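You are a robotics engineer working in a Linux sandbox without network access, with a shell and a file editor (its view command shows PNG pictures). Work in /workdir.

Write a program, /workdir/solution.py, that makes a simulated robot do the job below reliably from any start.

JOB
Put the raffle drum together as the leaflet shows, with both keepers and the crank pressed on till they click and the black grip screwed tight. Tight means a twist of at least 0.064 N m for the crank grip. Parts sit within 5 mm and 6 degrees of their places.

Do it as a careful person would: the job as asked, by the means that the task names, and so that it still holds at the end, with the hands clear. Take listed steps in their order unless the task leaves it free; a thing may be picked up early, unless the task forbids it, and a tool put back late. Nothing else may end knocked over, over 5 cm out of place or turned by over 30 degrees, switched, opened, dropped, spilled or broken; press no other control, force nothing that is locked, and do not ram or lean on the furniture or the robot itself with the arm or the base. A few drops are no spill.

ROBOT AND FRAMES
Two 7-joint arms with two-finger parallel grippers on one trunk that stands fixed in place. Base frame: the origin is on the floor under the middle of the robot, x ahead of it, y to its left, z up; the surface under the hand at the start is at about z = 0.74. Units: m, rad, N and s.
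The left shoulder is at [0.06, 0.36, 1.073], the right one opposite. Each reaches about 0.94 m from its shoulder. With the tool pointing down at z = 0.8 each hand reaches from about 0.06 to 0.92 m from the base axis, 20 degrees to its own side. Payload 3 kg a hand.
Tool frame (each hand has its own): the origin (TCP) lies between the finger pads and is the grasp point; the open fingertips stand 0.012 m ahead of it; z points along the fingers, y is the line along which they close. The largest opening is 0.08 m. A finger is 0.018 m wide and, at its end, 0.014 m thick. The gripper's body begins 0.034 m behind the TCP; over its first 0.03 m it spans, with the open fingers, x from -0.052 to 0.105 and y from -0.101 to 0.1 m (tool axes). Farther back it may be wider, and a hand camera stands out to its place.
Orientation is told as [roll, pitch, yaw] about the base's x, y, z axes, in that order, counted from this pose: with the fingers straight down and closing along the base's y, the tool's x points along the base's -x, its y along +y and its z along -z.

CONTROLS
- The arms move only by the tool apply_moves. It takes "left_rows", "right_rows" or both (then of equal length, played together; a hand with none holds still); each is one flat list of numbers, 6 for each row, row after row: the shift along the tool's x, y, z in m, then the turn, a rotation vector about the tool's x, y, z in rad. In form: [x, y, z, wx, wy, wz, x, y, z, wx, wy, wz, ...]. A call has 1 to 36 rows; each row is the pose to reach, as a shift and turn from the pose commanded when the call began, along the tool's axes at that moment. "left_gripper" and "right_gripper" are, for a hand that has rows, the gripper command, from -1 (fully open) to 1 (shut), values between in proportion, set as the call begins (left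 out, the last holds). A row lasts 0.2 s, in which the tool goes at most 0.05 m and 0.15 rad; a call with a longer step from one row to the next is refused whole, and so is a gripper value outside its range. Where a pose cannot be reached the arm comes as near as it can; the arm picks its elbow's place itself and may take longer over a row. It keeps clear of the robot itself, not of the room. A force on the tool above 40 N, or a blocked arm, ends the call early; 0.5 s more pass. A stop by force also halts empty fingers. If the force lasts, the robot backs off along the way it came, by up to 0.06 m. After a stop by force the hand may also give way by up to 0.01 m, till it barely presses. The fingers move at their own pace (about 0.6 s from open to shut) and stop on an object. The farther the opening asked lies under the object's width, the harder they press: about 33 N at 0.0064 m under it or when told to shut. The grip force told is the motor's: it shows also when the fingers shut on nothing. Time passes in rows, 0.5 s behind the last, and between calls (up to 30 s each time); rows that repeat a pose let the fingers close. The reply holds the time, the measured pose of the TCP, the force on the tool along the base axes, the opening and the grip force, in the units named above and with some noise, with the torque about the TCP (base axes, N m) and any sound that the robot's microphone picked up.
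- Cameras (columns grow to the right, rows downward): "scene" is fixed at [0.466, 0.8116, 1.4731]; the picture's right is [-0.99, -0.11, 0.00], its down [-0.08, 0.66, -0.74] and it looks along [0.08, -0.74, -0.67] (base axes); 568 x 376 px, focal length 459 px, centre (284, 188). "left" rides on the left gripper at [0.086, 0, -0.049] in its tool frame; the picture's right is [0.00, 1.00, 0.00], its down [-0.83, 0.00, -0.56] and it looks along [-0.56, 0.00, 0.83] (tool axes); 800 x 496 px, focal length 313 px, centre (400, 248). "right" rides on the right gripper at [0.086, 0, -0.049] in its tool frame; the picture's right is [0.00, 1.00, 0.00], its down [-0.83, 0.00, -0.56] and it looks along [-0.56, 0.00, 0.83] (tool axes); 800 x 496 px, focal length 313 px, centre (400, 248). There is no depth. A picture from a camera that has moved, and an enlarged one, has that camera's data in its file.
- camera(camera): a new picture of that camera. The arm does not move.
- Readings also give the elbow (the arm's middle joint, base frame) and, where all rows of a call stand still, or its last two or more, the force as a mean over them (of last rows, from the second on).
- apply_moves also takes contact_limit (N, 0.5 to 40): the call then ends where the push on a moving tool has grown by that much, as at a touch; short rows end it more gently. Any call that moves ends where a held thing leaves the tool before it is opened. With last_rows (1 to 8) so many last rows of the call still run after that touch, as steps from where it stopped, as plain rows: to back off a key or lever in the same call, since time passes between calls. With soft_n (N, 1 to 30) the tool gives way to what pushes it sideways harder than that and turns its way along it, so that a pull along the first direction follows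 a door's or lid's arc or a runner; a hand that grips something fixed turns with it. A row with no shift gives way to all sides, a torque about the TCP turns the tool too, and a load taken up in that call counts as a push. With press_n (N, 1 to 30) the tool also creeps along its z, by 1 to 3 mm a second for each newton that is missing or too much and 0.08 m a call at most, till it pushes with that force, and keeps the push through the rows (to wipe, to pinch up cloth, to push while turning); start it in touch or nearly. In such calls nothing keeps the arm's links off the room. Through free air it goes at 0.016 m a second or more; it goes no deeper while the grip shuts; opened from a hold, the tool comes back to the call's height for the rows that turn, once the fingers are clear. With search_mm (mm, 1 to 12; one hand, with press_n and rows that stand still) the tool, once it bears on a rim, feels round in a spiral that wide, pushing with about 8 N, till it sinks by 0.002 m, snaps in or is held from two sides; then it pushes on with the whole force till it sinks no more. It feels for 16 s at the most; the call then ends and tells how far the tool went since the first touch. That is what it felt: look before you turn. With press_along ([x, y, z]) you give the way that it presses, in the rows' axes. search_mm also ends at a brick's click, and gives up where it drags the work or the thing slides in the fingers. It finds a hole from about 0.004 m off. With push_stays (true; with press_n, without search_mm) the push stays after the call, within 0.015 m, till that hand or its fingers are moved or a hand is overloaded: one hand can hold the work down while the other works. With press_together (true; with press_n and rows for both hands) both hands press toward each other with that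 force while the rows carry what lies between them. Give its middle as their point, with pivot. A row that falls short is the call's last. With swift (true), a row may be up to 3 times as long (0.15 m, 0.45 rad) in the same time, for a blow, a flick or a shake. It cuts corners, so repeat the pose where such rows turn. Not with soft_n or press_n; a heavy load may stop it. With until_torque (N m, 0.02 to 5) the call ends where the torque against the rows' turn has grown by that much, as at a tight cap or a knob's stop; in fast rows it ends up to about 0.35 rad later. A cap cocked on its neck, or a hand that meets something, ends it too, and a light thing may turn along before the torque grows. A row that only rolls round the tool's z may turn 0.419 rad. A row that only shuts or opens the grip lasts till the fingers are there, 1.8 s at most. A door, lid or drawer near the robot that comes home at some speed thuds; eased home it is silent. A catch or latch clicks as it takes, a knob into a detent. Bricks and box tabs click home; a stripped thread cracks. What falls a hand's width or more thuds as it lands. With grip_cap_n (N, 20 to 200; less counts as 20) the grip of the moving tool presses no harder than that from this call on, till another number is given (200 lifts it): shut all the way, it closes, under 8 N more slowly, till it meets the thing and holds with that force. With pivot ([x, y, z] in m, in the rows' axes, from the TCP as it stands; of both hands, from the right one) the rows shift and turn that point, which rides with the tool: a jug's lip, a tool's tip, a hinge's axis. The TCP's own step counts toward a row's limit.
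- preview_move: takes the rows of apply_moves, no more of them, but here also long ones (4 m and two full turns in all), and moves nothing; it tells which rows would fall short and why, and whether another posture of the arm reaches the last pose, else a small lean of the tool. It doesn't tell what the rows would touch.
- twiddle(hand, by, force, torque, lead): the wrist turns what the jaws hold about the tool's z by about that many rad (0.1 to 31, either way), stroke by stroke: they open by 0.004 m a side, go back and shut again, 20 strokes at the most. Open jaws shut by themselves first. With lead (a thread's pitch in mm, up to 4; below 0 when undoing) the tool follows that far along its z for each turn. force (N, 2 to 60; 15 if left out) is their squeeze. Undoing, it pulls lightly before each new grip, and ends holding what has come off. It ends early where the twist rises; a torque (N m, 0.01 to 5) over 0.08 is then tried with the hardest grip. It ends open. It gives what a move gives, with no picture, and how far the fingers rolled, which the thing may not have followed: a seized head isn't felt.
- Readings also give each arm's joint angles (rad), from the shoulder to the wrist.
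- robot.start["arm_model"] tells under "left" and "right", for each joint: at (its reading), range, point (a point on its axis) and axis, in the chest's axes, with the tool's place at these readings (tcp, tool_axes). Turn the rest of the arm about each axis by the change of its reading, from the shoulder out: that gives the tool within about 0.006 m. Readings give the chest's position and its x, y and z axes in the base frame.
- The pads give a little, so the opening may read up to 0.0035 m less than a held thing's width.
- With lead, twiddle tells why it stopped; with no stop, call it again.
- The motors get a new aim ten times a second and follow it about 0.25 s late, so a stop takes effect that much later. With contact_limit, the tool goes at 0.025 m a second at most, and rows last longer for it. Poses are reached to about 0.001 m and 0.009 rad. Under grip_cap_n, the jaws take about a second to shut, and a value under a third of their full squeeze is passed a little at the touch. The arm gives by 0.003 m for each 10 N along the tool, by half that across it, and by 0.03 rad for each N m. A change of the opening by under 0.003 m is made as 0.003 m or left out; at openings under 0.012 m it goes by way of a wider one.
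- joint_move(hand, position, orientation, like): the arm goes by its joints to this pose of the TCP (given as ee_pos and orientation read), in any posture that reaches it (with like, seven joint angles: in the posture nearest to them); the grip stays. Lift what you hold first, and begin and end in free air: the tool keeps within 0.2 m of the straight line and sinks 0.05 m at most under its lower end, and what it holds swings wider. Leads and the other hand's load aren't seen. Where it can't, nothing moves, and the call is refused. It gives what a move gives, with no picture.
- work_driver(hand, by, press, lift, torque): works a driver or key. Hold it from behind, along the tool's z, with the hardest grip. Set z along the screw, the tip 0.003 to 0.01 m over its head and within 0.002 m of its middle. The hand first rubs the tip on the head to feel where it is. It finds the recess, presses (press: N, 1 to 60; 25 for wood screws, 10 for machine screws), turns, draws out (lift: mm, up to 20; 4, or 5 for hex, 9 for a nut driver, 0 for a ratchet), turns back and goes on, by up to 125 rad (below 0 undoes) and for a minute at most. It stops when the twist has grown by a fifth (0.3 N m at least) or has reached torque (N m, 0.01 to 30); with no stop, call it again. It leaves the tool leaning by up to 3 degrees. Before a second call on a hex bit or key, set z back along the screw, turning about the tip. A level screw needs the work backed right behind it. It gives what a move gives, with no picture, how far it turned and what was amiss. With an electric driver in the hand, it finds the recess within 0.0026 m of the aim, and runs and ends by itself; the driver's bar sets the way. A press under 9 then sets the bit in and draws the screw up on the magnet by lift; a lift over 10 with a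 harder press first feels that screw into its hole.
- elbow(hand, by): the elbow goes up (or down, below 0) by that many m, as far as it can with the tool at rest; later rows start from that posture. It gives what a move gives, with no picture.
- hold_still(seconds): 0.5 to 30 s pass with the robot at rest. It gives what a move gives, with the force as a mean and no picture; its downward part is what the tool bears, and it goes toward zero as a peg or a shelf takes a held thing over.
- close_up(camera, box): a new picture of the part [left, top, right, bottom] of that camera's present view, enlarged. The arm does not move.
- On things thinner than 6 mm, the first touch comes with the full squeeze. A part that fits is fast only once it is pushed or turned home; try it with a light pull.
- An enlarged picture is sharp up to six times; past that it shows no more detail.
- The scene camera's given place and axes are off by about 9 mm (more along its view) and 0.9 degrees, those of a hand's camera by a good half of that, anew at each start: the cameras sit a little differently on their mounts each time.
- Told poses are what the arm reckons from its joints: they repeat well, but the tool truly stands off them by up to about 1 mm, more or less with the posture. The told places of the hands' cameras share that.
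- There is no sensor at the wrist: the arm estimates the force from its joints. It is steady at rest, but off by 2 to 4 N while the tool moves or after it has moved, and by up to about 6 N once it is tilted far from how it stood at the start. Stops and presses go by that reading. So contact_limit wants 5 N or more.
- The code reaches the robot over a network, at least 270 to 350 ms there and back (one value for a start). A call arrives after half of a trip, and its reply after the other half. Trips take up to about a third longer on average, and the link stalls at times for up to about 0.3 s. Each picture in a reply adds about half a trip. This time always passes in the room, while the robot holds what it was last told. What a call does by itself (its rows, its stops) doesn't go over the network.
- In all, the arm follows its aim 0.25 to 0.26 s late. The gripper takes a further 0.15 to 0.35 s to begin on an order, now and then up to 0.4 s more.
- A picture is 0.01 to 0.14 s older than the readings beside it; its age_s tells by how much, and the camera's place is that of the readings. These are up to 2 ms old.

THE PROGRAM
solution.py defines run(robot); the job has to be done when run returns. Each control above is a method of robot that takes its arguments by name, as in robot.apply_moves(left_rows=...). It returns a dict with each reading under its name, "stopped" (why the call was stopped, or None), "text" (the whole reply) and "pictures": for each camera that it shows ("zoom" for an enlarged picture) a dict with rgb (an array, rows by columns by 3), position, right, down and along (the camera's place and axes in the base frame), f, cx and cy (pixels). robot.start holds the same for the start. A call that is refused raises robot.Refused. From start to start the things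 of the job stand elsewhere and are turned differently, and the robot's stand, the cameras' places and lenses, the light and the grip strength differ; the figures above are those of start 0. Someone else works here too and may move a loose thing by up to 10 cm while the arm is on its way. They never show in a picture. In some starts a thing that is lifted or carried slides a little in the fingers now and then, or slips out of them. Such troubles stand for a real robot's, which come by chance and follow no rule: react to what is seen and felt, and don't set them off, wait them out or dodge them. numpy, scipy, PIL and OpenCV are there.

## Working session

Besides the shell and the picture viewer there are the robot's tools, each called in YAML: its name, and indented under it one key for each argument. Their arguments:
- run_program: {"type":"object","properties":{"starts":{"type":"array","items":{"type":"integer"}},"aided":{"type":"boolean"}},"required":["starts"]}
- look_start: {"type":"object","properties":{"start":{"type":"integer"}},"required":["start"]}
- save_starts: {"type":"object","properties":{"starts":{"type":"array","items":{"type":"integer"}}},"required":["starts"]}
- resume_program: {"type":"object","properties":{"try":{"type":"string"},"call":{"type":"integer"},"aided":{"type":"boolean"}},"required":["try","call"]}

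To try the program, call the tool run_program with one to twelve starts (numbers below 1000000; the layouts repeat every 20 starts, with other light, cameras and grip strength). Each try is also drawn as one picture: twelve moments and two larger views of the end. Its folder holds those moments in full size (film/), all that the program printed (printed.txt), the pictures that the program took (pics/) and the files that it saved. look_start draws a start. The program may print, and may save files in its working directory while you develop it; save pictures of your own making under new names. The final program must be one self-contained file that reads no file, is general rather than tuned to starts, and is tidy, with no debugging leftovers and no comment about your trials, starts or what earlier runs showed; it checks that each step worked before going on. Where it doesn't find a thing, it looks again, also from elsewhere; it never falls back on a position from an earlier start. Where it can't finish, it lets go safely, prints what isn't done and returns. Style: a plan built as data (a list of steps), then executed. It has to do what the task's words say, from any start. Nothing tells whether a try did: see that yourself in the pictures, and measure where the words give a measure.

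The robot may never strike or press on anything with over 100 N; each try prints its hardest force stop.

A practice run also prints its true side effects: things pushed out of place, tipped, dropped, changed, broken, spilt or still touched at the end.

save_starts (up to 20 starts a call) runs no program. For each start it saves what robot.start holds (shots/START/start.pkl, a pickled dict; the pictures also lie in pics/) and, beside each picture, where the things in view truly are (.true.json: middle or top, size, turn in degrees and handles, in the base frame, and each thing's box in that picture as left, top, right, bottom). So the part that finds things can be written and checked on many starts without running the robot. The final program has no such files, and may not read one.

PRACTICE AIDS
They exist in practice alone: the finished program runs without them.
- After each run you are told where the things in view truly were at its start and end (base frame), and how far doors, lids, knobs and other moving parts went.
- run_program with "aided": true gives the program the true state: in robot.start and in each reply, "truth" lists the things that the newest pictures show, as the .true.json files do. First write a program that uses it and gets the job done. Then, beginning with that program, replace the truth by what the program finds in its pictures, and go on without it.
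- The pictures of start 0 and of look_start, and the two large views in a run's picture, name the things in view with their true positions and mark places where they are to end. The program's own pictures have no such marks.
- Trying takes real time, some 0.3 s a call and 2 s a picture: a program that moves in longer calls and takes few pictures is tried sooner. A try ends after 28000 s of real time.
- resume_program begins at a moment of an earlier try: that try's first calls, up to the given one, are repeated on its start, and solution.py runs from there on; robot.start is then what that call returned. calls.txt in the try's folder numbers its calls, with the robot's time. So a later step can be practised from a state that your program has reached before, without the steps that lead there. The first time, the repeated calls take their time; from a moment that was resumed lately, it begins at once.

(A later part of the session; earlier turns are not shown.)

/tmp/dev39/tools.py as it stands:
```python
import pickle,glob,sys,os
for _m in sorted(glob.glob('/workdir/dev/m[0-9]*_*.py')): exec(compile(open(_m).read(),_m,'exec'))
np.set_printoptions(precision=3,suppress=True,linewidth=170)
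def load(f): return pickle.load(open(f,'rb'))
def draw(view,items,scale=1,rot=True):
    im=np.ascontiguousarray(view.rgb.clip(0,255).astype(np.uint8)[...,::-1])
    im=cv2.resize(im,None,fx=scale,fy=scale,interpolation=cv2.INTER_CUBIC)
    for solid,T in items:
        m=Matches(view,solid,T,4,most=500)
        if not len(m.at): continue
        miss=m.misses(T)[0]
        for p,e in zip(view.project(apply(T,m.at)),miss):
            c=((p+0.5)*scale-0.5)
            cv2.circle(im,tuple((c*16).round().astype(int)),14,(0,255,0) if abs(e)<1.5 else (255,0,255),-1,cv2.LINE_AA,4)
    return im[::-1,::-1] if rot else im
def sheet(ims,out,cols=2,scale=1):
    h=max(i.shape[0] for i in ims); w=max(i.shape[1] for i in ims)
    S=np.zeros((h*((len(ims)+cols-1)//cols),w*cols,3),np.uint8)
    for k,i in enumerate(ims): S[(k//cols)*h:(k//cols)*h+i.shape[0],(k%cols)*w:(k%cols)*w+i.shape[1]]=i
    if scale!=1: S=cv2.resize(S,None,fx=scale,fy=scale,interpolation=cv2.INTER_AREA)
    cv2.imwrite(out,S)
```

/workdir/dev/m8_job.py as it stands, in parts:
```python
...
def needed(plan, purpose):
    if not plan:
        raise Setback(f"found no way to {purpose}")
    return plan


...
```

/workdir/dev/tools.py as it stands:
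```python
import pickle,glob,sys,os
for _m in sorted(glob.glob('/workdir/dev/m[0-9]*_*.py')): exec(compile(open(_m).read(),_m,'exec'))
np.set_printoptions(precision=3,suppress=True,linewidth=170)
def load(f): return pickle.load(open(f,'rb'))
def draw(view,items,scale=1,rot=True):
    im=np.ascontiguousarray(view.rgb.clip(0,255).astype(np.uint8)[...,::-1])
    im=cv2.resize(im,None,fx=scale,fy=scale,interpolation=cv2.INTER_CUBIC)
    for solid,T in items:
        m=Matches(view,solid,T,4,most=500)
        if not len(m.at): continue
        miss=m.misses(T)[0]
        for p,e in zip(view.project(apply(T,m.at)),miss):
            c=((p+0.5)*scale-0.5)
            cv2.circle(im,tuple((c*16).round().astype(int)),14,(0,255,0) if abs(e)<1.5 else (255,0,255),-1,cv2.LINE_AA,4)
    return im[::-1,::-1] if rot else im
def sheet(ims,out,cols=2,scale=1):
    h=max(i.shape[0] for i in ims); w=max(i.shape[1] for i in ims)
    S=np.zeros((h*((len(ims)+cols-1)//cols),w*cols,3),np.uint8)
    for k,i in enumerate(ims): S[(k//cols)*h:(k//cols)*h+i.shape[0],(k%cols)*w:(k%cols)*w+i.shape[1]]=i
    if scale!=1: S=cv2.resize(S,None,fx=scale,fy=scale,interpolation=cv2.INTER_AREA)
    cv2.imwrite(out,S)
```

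run_program:
  starts: [300,301,302,303,305,307,310,311,312,313,317,318]
  aided: true

```text
start 300: the program ran to its end; ended at 3737 s after 1568 calls; force stops 0; side effects: none; picture: runs/040_start300/film.png
truly, at the start (base frame, m): raffle base middle [0.691, 0.147, 0.753], turned -84.0 degrees; forked post middle [0.702, -0.063, 0.746], turned -2.0 degrees; forked post middle [0.704, -0.141, 0.746], turned 4.0 degrees; ticket drum middle [0.76, 0.396, 0.795], turned -171.0 degrees; raffle sign middle [0.552, 0.244, 0.768], turned -79.0 degrees; brass keeper middle [0.488, 0.117, 0.748], turned -15.0 degrees; brass keeper middle [0.49, 0.349, 0.748], turned 8.0 degrees; drum crank middle [0.539, 0.004, 0.75], turned 87.0 degrees; crank grip middle [0.487, 0.04, 0.752], turned 25.0 degrees; sign rest middle [0.552, 0.244, 0.747], turned -79.0 degrees; number card middle [0.506, 0.601, 0.754], turned -92.0 degrees; number card middle [0.588, 0.601, 0.754], turned -89.0 degrees; number card middle [0.506, 0.669, 0.754], turned -90.0 degrees; leaflet middle [0.951, 0.041, 0.873], turned -103.0 degrees; card rest middle [0.629, 0.635, 0.746], turned -90.0 degrees; number card middle [0.588, 0.669, 0.754], turned -88.0 degrees
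truly, at the end (base frame, m): raffle base middle [0.693, 0.147, 0.753], turned -84.0 degrees; forked post middle [0.693, 0.24, 0.818], turned -84.0 degrees; forked post middle [0.713, 0.056, 0.818], turned -84.0 degrees; ticket drum middle [0.704, 0.141, 0.866], turned -175.0 degrees; raffle sign middle [0.635, 0.14, 0.78], turned -84.0 degrees; brass keeper middle [0.713, 0.056, 0.887], turned -84.0 degrees; brass keeper middle [0.693, 0.24, 0.887], turned -84.0 degrees; drum crank middle [0.715, 0.036, 0.839], turned -178.0 degrees; crank grip middle [0.717, 0.017, 0.811], turned -174.0 degrees; number card middle [0.506, 0.601, 0.754], turned -92.0 degrees; number card middle [0.506, 0.669, 0.754], turned -90.0 degrees; number card middle [0.588, 0.601, 0.754], turned -89.0 degrees
drops 11 The raffle drum is put together.

start 301: the program ran to its end; ended at 3432 s after 1469 calls; force stops 0; side effects: none; picture: runs/040_start301/film.png
truly, at the start (base frame, m): raffle base middle [0.518, 0.022, 0.753], turned -90.0 degrees; forked post middle [0.576, -0.153, 0.746], turned 2.0 degrees; forked post middle [0.675, -0.262, 0.746], turned 6.0 degrees; ticket drum middle [0.546, 0.296, 0.795], turned 177.0 degrees; raffle sign middle [0.364, -0.052, 0.768], turned -78.0 degrees; brass keeper middle [0.388, 0.351, 0.748], turned -74.0 degrees; brass keeper middle [0.405, 0.166, 0.748], turned 127.0 degrees; drum crank middle [0.371, 0.095, 0.75], turned 144.0 degrees; crank grip middle [0.534, -0.241, 0.752], turned -127.0 degrees; sign rest middle [0.364, -0.052, 0.747], turned -78.0 degrees; leaflet middle [0.841, 0.03, 0.873], turned -94.0 degrees
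truly, at the end (base frame, m): raffle base middle [0.518, 0.023, 0.753], turned -90.0 degrees; forked post middle [0.529, 0.114, 0.818], turned -90.0 degrees; forked post middle [0.528, -0.07, 0.818], turned 90.0 degrees; ticket drum middle [0.529, 0.014, 0.866], turned 1.0 degrees; raffle sign middle [0.46, 0.023, 0.78], turned -90.0 degrees; brass keeper middle [0.528, -0.07, 0.887], turned -90.0 degrees; brass keeper middle [0.529, 0.114, 0.887], turned 90.0 degrees; drum crank middle [0.528, -0.091, 0.839], turned 1.0 degrees; crank grip middle [0.529, -0.11, 0.811], turned 180.0 degrees; number card middle [0.488, 0.501, 0.754], turned -89.0 degrees; card rest middle [0.529, 0.535, 0.746], turned -90.0 degrees; heading card middle [0.595, 0.535, 0.754], turned -89.0 degrees
drops 13 The raffle drum is put together.

start 302: the program ran to its end; ended at 2691 s after 1138 calls; force stops 0; side effects: raffle crank on the floor; picture: runs/040_start302/film.png
truly, at the start (base frame, m): raffle base middle [0.66, 0.047, 0.753], turned 82.0 degrees; forked post middle [0.749, -0.143, 0.746], turned 11.0 degrees; forked post middle [0.708, -0.24, 0.746], turned 7.0 degrees; ticket drum middle [0.678, 0.278, 0.795], turned 177.0 degrees; raffle sign middle [0.51, 0.015, 0.768], turned -105.0 degrees; brass keeper middle [0.442, 0.177, 0.748], turned 73.0 degrees; brass keeper middle [0.586, 0.387, 0.748], turned -153.0 degrees; drum crank middle [0.599, -0.149, 0.75], turned -48.0 degrees; crank grip middle [0.457, -0.115, 0.752], turned 16.0 degrees; sign rest middle [0.51, 0.015, 0.747], turned -105.0 degrees; number card middle [0.588, 0.501, 0.754], turned -89.0 degrees; number card middle [0.506, 0.501, 0.754], turned -92.0 degrees;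 card rest middle [0.629, 0.535, 0.746], turned -90.0 degrees; heading card middle [0.695, 0.535, 0.754], turned -89.0 degrees; number card middle [0.588, 0.569, 0.754], turned -88.0 degrees; number card middle [0.506, 0.569, 0.754], turned -90.0 degrees
truly, at the end (base frame, m): raffle base middle [0.66, 0.047, 0.753], turned 82.0 degrees; forked post middle [0.638, -0.043, 0.818], turned -98.0 degrees; forked post middle [0.662, 0.139, 0.818], turned 82.0 degrees; ticket drum middle [0.652, 0.056, 0.866], turned 172.0 degrees; raffle sign middle [0.718, 0.039, 0.78], turned -98.0 degrees; brass keeper middle [0.662, 0.139, 0.887], turned 82.0 degrees; brass keeper middle [0.638, -0.043, 0.887], turned 82.0 degrees; drum crank middle [1.021, -0.66, 0.01], turned -24.0 degrees; crank grip middle [0.457, -0.115, 0.752], turned 16.0 degrees; number card middle [0.506, 0.501, 0.754], turned -92.0 degrees; number card middle [0.506, 0.569, 0.754], turned -90.0 degrees; number card middle [0.588, 0.501, 0.754], turned -89.0 degrees; number card middle [0.588, 0.569, 0.754], turned -88.0 degrees
drops 8 Not done: press the crank on till it clicks;

start 303: the program ran to its end; ended at 5624 s after 2100 calls; force stops 0; side effects: raffle grip on the floor; picture: runs/040_start303/film.png
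truly, at the start (base frame, m): raffle base middle [0.544, 0.048, 0.753], turned -108.0 degrees; forked post middle [0.599, -0.152, 0.746], turned -11.0 degrees; forked post middle [0.559, -0.256, 0.746], turned 8.0 degrees; ticket drum middle [0.502, 0.292, 0.795], turned 174.0 degrees; raffle sign middle [0.32, 0.041, 0.768], turned -92.0 degrees; brass keeper middle [0.397, 0.425, 0.748], turned 1.0 degrees; brass keeper middle [0.329, 0.166, 0.748], turned 5.0 degrees; drum crank middle [0.464, -0.181, 0.75], turned -178.0 degrees; crank grip middle [0.372, -0.207, 0.752], turned -166.0 degrees; leaflet middle [0.778, 0.143, 0.873], turned -90.0 degrees; number card middle [0.438, 0.501, 0.754], turned -89.0 degrees; heading card middle [0.545, 0.535, 0.754], turned -89.0 degrees; card rest middle [0.479, 0.535, 0.746], turned -90.0 degrees; number card middle [0.356, 0.501, 0.754], turned -92.0 degrees; sign rest middle [0.32, 0.041, 0.747], turned -92.0 degrees; number card middle [0.438, 0.569, 0.754], turned -88.0 degrees
truly, at the end (base frame, m): raffle base middle [0.543, 0.048, 0.753], turned -107.0 degrees; forked post middle [0.526, -0.043, 0.818], turned -107.0 degrees; forked post middle [0.58, 0.133, 0.818], turned 73.0 degrees; ticket drum middle [0.551, 0.038, 0.866], turned 163.0 degrees; raffle sign middle [0.488, 0.066, 0.78], turned -107.0 degrees; brass keeper middle [0.58, 0.133, 0.887], turned -108.0 degrees; brass keeper middle [0.526, -0.043, 0.887], turned -107.0 degrees; drum crank middle [0.516, -0.062, 0.839], turned 163.0 degrees; number card middle [0.356, 0.501, 0.754], turned -92.0 degrees; number card middle [0.438, 0.501, 0.754], turned -89.0 degrees; card rest middle [0.479, 0.535, 0.746], turned -90.0 degrees; heading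 card middle [0.545, 0.535, 0.754], turned -89.0 degrees
drops 9 Not done: start the grip on the crank's stud;

start 305: the program ran to its end; ended at 1676 s after 567 calls; force stops 0; side effects: none; picture: runs/040_start305/film.png
truly, at the start (base frame, m): raffle base middle [0.58, -0.018, 0.753], turned 3.0 degrees; forked post middle [0.595, -0.195, 0.746], turned 13.0 degrees; forked post middle [0.639, -0.292, 0.746], turned -5.0 degrees; ticket drum middle [0.631, 0.237, 0.795], turned -157.0 degrees; raffle sign middle [0.399, 0.037, 0.768], turned -95.0 degrees; brass keeper middle [0.37, 0.317, 0.748], turned -32.0 degrees; brass keeper middle [0.389, 0.184, 0.748], turned 130.0 degrees; drum crank middle [0.438, -0.164, 0.75], turned 146.0 degrees; crank grip middle [0.453, -0.242, 0.752], turned -156.0 degrees; sign rest middle [0.399, 0.037, 0.747], turned -95.0 degrees; number card middle [0.488, 0.451, 0.754], turned -89.0 degrees; number card middle [0.406, 0.451, 0.754], turned -92.0 degrees; leaflet middle [0.877, 0.054, 0.873], turned -89.0 degrees; heading card middle [0.595, 0.485, 0.754], turned -89.0 degrees; card rest middle [0.529, 0.485, 0.746], turned -90.0 degrees
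truly, at the end (base frame, m): raffle base middle [0.58, -0.018, 0.753], turned 3.0 degrees; forked post middle [0.487, -0.013, 0.818], turned -177.0 degrees; forked post middle [0.537, 0.141, 0.812], turned 90.0 degrees; ticket drum middle [0.631, 0.237, 0.795], turned -157.0 degrees; raffle sign middle [0.399, 0.037, 0.768], turned -95.0 degrees; brass keeper middle [0.37, 0.317, 0.748], turned -32.0 degrees; brass keeper middle [0.389, 0.184, 0.748], turned 130.0 degrees; drum crank middle [0.438, -0.164, 0.75], turned 146.0 degrees; crank grip middle [0.453, -0.242, 0.752], turned -156.0 degrees; number card middle [0.406, 0.519, 0.754], turned -90.0 degrees; number card middle [0.406, 0.451, 0.754], turned -92.0 degrees; number card middle [0.488, 0.519, 0.754], turned -88.0 degrees; number card middle [0.488, 0.451, 0.754], turned -89.0 degrees; card rest middle [0.529, 0.485, 0.746], turned -90.0 degrees; heading card middle [0.595, 0.485, 0.754], turned -89.0 degrees
drops 2 Not done: stand both posts in the base; set t

start 307: the program ran to its end; ended at 1669 s after 748 calls; force stops 0; side effects: none; picture: runs/040_start307/film.png
truly, at the start (base frame, m): raffle base middle [0.578, 0.103, 0.753], turned 95.0 degrees; forked post middle [0.483, -0.075, 0.746], turned 3.0 degrees; forked post middle [0.657, -0.178, 0.746], turned 9.0 degrees; ticket drum middle [0.529, 0.368, 0.795], turned -163.0 degrees; raffle sign middle [0.431, 0.132, 0.768], turned -114.0 degrees; brass keeper middle [0.353, 0.136, 0.748], turned 63.0 degrees; brass keeper middle [0.436, 0.244, 0.748], turned 71.0 degrees; drum crank middle [0.343, -0.118, 0.75], turned 114.0 degrees; crank grip middle [0.379, 0.034, 0.752], turned -8.0 degrees;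 leaflet middle [0.801, 0.166, 0.873], turned -93.0 degrees; heading card middle [0.545, 0.585, 0.754], turned -89.0 degrees; card rest middle [0.479, 0.585, 0.746], turned -90.0 degrees; sign rest middle [0.431, 0.132, 0.747], turned -114.0 degrees
truly, at the end (base frame, m): raffle base middle [0.548, 0.074, 0.753], turned 76.0 degrees; forked post middle [0.516, -0.012, 0.818], turned 76.0 degrees; forked post middle [0.561, 0.166, 0.818], turned 76.0 degrees; ticket drum middle [0.529, 0.368, 0.795], turned -163.0 degrees; raffle sign middle [0.603, 0.061, 0.769], turned -95.0 degrees; brass keeper middle [0.353, 0.136, 0.748], turned 63.0 degrees; brass keeper middle [0.436, 0.244, 0.748], turned 71.0 degrees; drum crank middle [0.343, -0.116, 0.75], turned 114.0 degrees; crank grip middle [0.379, 0.034, 0.752], turned -8.0 degrees; number card middle [0.356, 0.551, 0.754], turned -92.0 degrees; number card middle [0.438, 0.551, 0.754], turned -89.0 degrees; number card middle [0.356, 0.619, 0.754], turned -90.0 degrees; number card middle [0.438, 0.619, 0.754], turned -88.0 degrees; card rest middle [0.479, 0.585, 0.746], turned -90.0 degrees; heading card middle [0.545, 0.585, 0.754], turned -89.0 degrees
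drops 4 Not done: set the sign in its slot; lay the d

start 310: the program ran to its end; ended at 746 s after 350 calls; force stops 0; side effects: none; picture: runs/040_start310/film.png
truly, at the start (base frame, m): raffle base middle [0.625, -0.046, 0.753], turned -82.0 degrees; forked post middle [0.681, -0.247, 0.746], turned -15.0 degrees; forked post middle [0.676, -0.349, 0.746], turned 7.0 degrees; ticket drum middle [0.638, 0.201, 0.795], turned -173.0 degrees; raffle sign middle [0.487, 0.024, 0.768], turned -80.0 degrees; brass keeper middle [0.472, 0.215, 0.748], turned 63.0 degrees; brass keeper middle [0.561, 0.313, 0.748], turned 65.0 degrees; drum crank middle [0.476, -0.273, 0.75], turned 41.0 degrees; crank grip middle [0.487, -0.369, 0.752], turned -103.0 degrees; sign rest middle [0.487, 0.024, 0.747], turned -80.0 degrees; number card middle [0.538, 0.401, 0.754], turned -89.0 degrees; heading card middle [0.645, 0.435, 0.754], turned -89.0 degrees; card rest middle [0.579, 0.435, 0.746], turned -90.0 degrees; number card middle [0.456, 0.401, 0.754], turned -92.0 degrees; number card middle [0.538, 0.469, 0.754], turned -88.0 degrees; leaflet middle [0.901, -0.084, 0.873], turned -95.0 degrees
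truly, at the end (base frame, m): raffle base middle [0.625, -0.046, 0.753], turned -82.0 degrees; forked post middle [0.539, 0.28, 0.754], turned 82.0 degrees; forked post middle [0.623, 0.046, 0.818], turned 98.0 degrees; ticket drum middle [0.638, 0.201, 0.795], turned 172.0 degrees; raffle sign middle [0.487, 0.024, 0.768], turned -80.0 degrees; brass keeper middle [0.472, 0.215, 0.748], turned 63.0 degrees; brass keeper middle [0.561, 0.314, 0.748], turned 66.0 degrees; drum crank middle [0.476, -0.273, 0.75], turned 41.0 degrees; crank grip middle [0.487, -0.369, 0.752], turned -103.0 degrees; number card middle [0.456, 0.469, 0.754], turned -90.0 degrees; number card middle [0.456, 0.401, 0.754], turned -92.0 degrees; number card middle [0.538, 0.469, 0.754], turned -88.0 degrees; number card middle [0.538, 0.401, 0.754], turned -89.0 degrees; card rest middle [0.579, 0.435, 0.746], turned -90.0 degrees
drops 3 Not done: stand both posts in the base; set t

start 311: the program ran to its end; ended at 3371 s after 1141 calls; force stops 0; side effects: raffle barrel on the floor; picture: runs/040_start311/film.png
truly, at the start (base frame, m): raffle base middle [0.613, 0.057, 0.753], turned -93.0 degrees; forked post middle [0.662, -0.129, 0.746], turned 9.0 degrees; forked post middle [0.705, -0.263, 0.746], turned -2.0 degrees; ticket drum middle [0.643, 0.301, 0.795], turned -173.0 degrees; raffle sign middle [0.467, 0.104, 0.768], turned -74.0 degrees; brass keeper middle [0.57, 0.418, 0.748], turned 95.0 degrees; brass keeper middle [0.485, 0.203, 0.748], turned -119.0 degrees; drum crank middle [0.767, 0.036, 0.75], turned 57.0 degrees; crank grip middle [0.505, -0.222, 0.752], turned -75.0 degrees; sign rest middle [0.467, 0.104, 0.747], turned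 -74.0 degrees; leaflet middle [0.948, -0.038, 0.873], turned -82.0 degrees; number card middle [0.506, 0.501, 0.754], turned -92.0 degrees; number card middle [0.588, 0.501, 0.754], turned -89.0 degrees
truly, at the end (base frame, m): raffle base middle [0.613, 0.057, 0.753], turned -93.0 degrees; forked post middle [0.628, 0.148, 0.818], turned 87.0 degrees; forked post middle [0.618, -0.036, 0.818], turned -93.0 degrees; ticket drum middle [0.314, 0.928, 0.055], turned -150.0 degrees; raffle sign middle [0.555, 0.06, 0.78], turned -93.0 degrees; brass keeper middle [0.57, 0.418, 0.748], turned 95.0 degrees; brass keeper middle [0.485, 0.203, 0.748], turned -119.0 degrees; drum crank middle [0.761, 0.297, 0.75], turned 28.0 degrees; crank grip middle [0.505, -0.222, 0.752], turned -75.0 degrees; number card middle [0.506, 0.501, 0.754], turned -92.0 degrees; number card middle [0.506, 0.569, 0.754], turned -90.0 degrees; number card middle [0.588, 0.501, 0.754], turned -89.0 degrees; number card middle [0.588, 0.569, 0.754], turned -88.0 degrees
drops 5 Not done: lay the drum in the forks; press bo

start 312: the program ran to its end; ended at 3235 s after 1315 calls; force stops 0; side effects: raffle grip on the floor; picture: runs/040_start312/film.png
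truly, at the start (base frame, m): raffle base middle [0.512, -0.037, 0.753], turned -87.0 degrees; forked post middle [0.48, -0.237, 0.746], turned -16.0 degrees; forked post middle [0.657, -0.285, 0.746], turned 16.0 degrees; ticket drum middle [0.582, 0.186, 0.795], turned 173.0 degrees; raffle sign middle [0.371, -0.067, 0.768], turned -92.0 degrees; brass keeper middle [0.629, 0.052, 0.748], turned 112.0 degrees; brass keeper middle [0.426, 0.142, 0.748], turned 98.0 degrees; drum crank middle [0.459, -0.345, 0.75], turned -75.0 degrees; crank grip middle [0.386, -0.384, 0.752], turned -114.0 degrees; sign rest middle [0.371, -0.067, 0.747], turned -92.0 degrees; leaflet middle [0.833, 0.067, 0.873], turned -86.0 degrees; number card middle [0.488, 0.401, 0.754], turned -89.0 degrees; number card middle [0.406, 0.401, 0.754], turned -92.0 degrees
truly, at the end (base frame, m): raffle base middle [0.487, -0.038, 0.753], turned -85.0 degrees; forked post middle [0.489, 0.055, 0.818], turned -85.0 degrees; forked post middle [0.504, -0.128, 0.818], turned 95.0 degrees; ticket drum middle [0.497, -0.046, 0.866], turned -175.0 degrees; raffle sign middle [0.429, -0.042, 0.78], turned -85.0 degrees; brass keeper middle [0.504, -0.128, 0.887], turned -85.0 degrees; brass keeper middle [0.489, 0.055, 0.887], turned 95.0 degrees; drum crank middle [0.501, -0.151, 0.893], turned -175.0 degrees; crank grip middle [0.627, -0.742, 0.02], turned -135.0 degrees; number card middle [0.406, 0.469, 0.754], turned -90.0 degrees; number card middle [0.406, 0.401, 0.754], turned -92.0 degrees; number card middle [0.488, 0.469, 0.754], turned -88.0 degrees; number card middle [0.488, 0.401, 0.754], turned -89.0 degrees; card rest middle [0.529, 0.435, 0.746], turned -90.0 degrees;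 heading card middle [0.595, 0.435, 0.754], turned -89.0 degrees; hymn board middle [0.545, 0.66, 0.754], turned -90.0 degrees
drops 8 Not done: start the grip on the crank's stud;

start 313: the program ran to its end; ended at 2000 s after 911 calls; force stops 0; side effects: none; picture: runs/040_start313/film.png
truly, at the start (base frame, m): raffle base middle [0.571, 0.062, 0.753], turned -92.0 degrees; forked post middle [0.598, -0.12, 0.746], turned -11.0 degrees; forked post middle [0.632, -0.224, 0.746], turned 16.0 degrees; ticket drum middle [0.603, 0.28, 0.795], turned -174.0 degrees; raffle sign middle [0.435, 0.075, 0.768], turned -67.0 degrees; brass keeper middle [0.727, 0.057, 0.748], turned -54.0 degrees; brass keeper middle [0.426, 0.353, 0.748], turned 43.0 degrees; drum crank middle [0.423, -0.08, 0.75], turned -62.0 degrees; crank grip middle [0.5, -0.247, 0.752], turned -151.0 degrees; number card middle [0.538, 0.501, 0.754], turned -89.0 degrees; sign rest middle [0.435, 0.075, 0.747], turned -67.0 degrees; heading card middle [0.645, 0.535, 0.754], turned -89.0 degrees; card rest middle [0.579, 0.535, 0.746], turned -90.0 degrees; number card middle [0.456, 0.501, 0.754], turned -92.0 degrees; number card middle [0.538, 0.569, 0.754], turned -88.0 degrees; leaflet middle [0.918, 0.003, 0.873], turned -79.0 degrees
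truly, at the end (base frame, m): raffle base middle [0.572, 0.062, 0.753], turned -92.0 degrees; forked post middle [0.584, 0.154, 0.818], turned -92.0 degrees; forked post middle [0.579, -0.03, 0.818], turned -92.0 degrees; ticket drum middle [0.582, 0.054, 0.866], turned -1.0 degrees; raffle sign middle [0.514, 0.064, 0.78], turned -91.0 degrees; brass keeper middle [0.579, -0.03, 0.887], turned 88.0 degrees; brass keeper middle [0.584, 0.154, 0.887], turned 88.0 degrees; drum crank middle [0.579, -0.051, 0.839], turned -1.0 degrees; crank grip middle [0.579, -0.07, 0.811], turned -2.0 degrees; number card middle [0.457, 0.505, 0.754], turned -93.0 degrees; number card middle [0.536, 0.526, 0.752], turned -116.0 degrees; number card middle [0.54, 0.572, 0.754], turned -89.0 degrees; card rest middle [0.581, 0.538, 0.746], turned -91.0 degrees
drops 7 The raffle drum is put together.

start 317: the program ran to its end; ended at 2810 s after 1210 calls; force stops 0; side effects: none; picture: runs/040_start317/film.png
truly, at the start (base frame, m): raffle base middle [0.524, 0.119, 0.753], turned -85.0 degrees; forked post middle [0.553, -0.063, 0.746], turned 4.0 degrees; forked post middle [0.531, -0.159, 0.746], turned 12.0 degrees; ticket drum middle [0.575, 0.406, 0.795], turned 179.0 degrees; raffle sign middle [0.333, 0.194, 0.768], turned -82.0 degrees; brass keeper middle [0.309, 0.433, 0.748], turned 167.0 degrees; brass keeper middle [0.404, 0.308, 0.748], turned -98.0 degrees; drum crank middle [0.303, 0.036, 0.75], turned -84.0 degrees; crank grip middle [0.388, -0.006, 0.752], turned 44.0 degrees; leaflet middle [0.785, 0.081, 0.873], turned -84.0 degrees; sign rest middle [0.333, 0.194, 0.747], turned -82.0 degrees; number card middle [0.438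, 0.601, 0.754], turned -89.0 degrees; number card middle [0.356, 0.601, 0.754], turned -92.0 degrees
truly, at the end (base frame, m): raffle base middle [0.524, 0.119, 0.753], turned -85.0 degrees; forked post middle [0.526, 0.212, 0.818], turned -85.0 degrees; forked post middle [0.542, 0.028, 0.818], turned -85.0 degrees; ticket drum middle [0.535, 0.113, 0.866], turned -175.0 degrees; raffle sign middle [0.466, 0.114, 0.78], turned -85.0 degrees; brass keeper middle [0.526, 0.212, 0.887], turned -85.0 degrees; brass keeper middle [0.542, 0.028, 0.887], turned 95.0 degrees; drum crank middle [0.288, -0.179, 0.746], turned 12.0 degrees; crank grip middle [0.337, 0.124, 0.752], turned -118.0 degrees; number card middle [0.356, 0.601, 0.754], turned -92.0 degrees; number card middle [0.438, 0.601, 0.754], turned -89.0 degrees; number card middle [0.356, 0.669, 0.754], turned -90.0 degrees; number card middle [0.438, 0.669, 0.754], turned -88.0 degrees; card rest middle [0.479, 0.635, 0.746], turned -90.0 degrees; heading card middle [0.545, 0.635, 0.754], turned -89.0 degrees
drops 11 Not done: press the crank on till it clicks;

start 318: the program ran to its end; ended at 2468 s after 1142 calls; force stops 0; side effects: raffle grip on the floor; picture: runs/040_start318/film.png
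truly, at the start (base frame, m): raffle base middle [0.506, 0.145, 0.753], turned -87.0 degrees; forked post middle [0.523, -0.042, 0.746], turned 11.0 degrees; forked post middle [0.612, -0.161, 0.746], turned 7.0 degrees; ticket drum middle [0.579, 0.385, 0.795], turned -169.0 degrees; raffle sign middle [0.369, 0.14, 0.768], turned -86.0 degrees; brass keeper middle [0.377, 0.374, 0.748], turned 172.0 degrees; brass keeper middle [0.675, 0.188, 0.748], turned -19.0 degrees; drum crank middle [0.423, -0.139, 0.75], turned -110.0 degrees; crank grip middle [0.367, 0.01, 0.752], turned -148.0 degrees; sign rest middle [0.369, 0.14, 0.747], turned -86.0 degrees; leaflet middle [0.854, 0.025, 0.873], turned -94.0 degrees; number card middle [0.488, 0.601, 0.754], turned -89.0 degrees; number card middle [0.406, 0.601, 0.754], turned -92.0 degrees
truly, at the end (base frame, m): raffle base middle [0.506, 0.145, 0.753], turned -87.0 degrees; forked post middle [0.511, 0.238, 0.819], turned -87.0 degrees; forked post middle [0.52, 0.054, 0.818], turned 93.0 degrees; ticket drum middle [0.516, 0.137, 0.866], turned -175.0 degrees; raffle sign middle [0.448, 0.142, 0.78], turned -87.0 degrees; brass keeper middle [0.511, 0.238, 0.887], turned 93.0 degrees; brass keeper middle [0.52, 0.054, 0.887], turned -87.0 degrees; drum crank middle [0.52, 0.032, 0.893], turned -174.0 degrees; crank grip middle [0.323, 0.024, 0.012], turned -147.0 degrees; number card middle [0.406, 0.601, 0.754], turned -92.0 degrees; number card middle [0.488, 0.601, 0.754], turned -89.0 degrees; number card middle [0.406, 0.669, 0.754], turned -90.0 degrees; number card middle [0.488, 0.669, 0.754], turned -88.0 degrees; card rest middle [0.529, 0.635, 0.746], turned -90.0 degrees
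drops 10 Not done: start the grip on the crank's stud;
```

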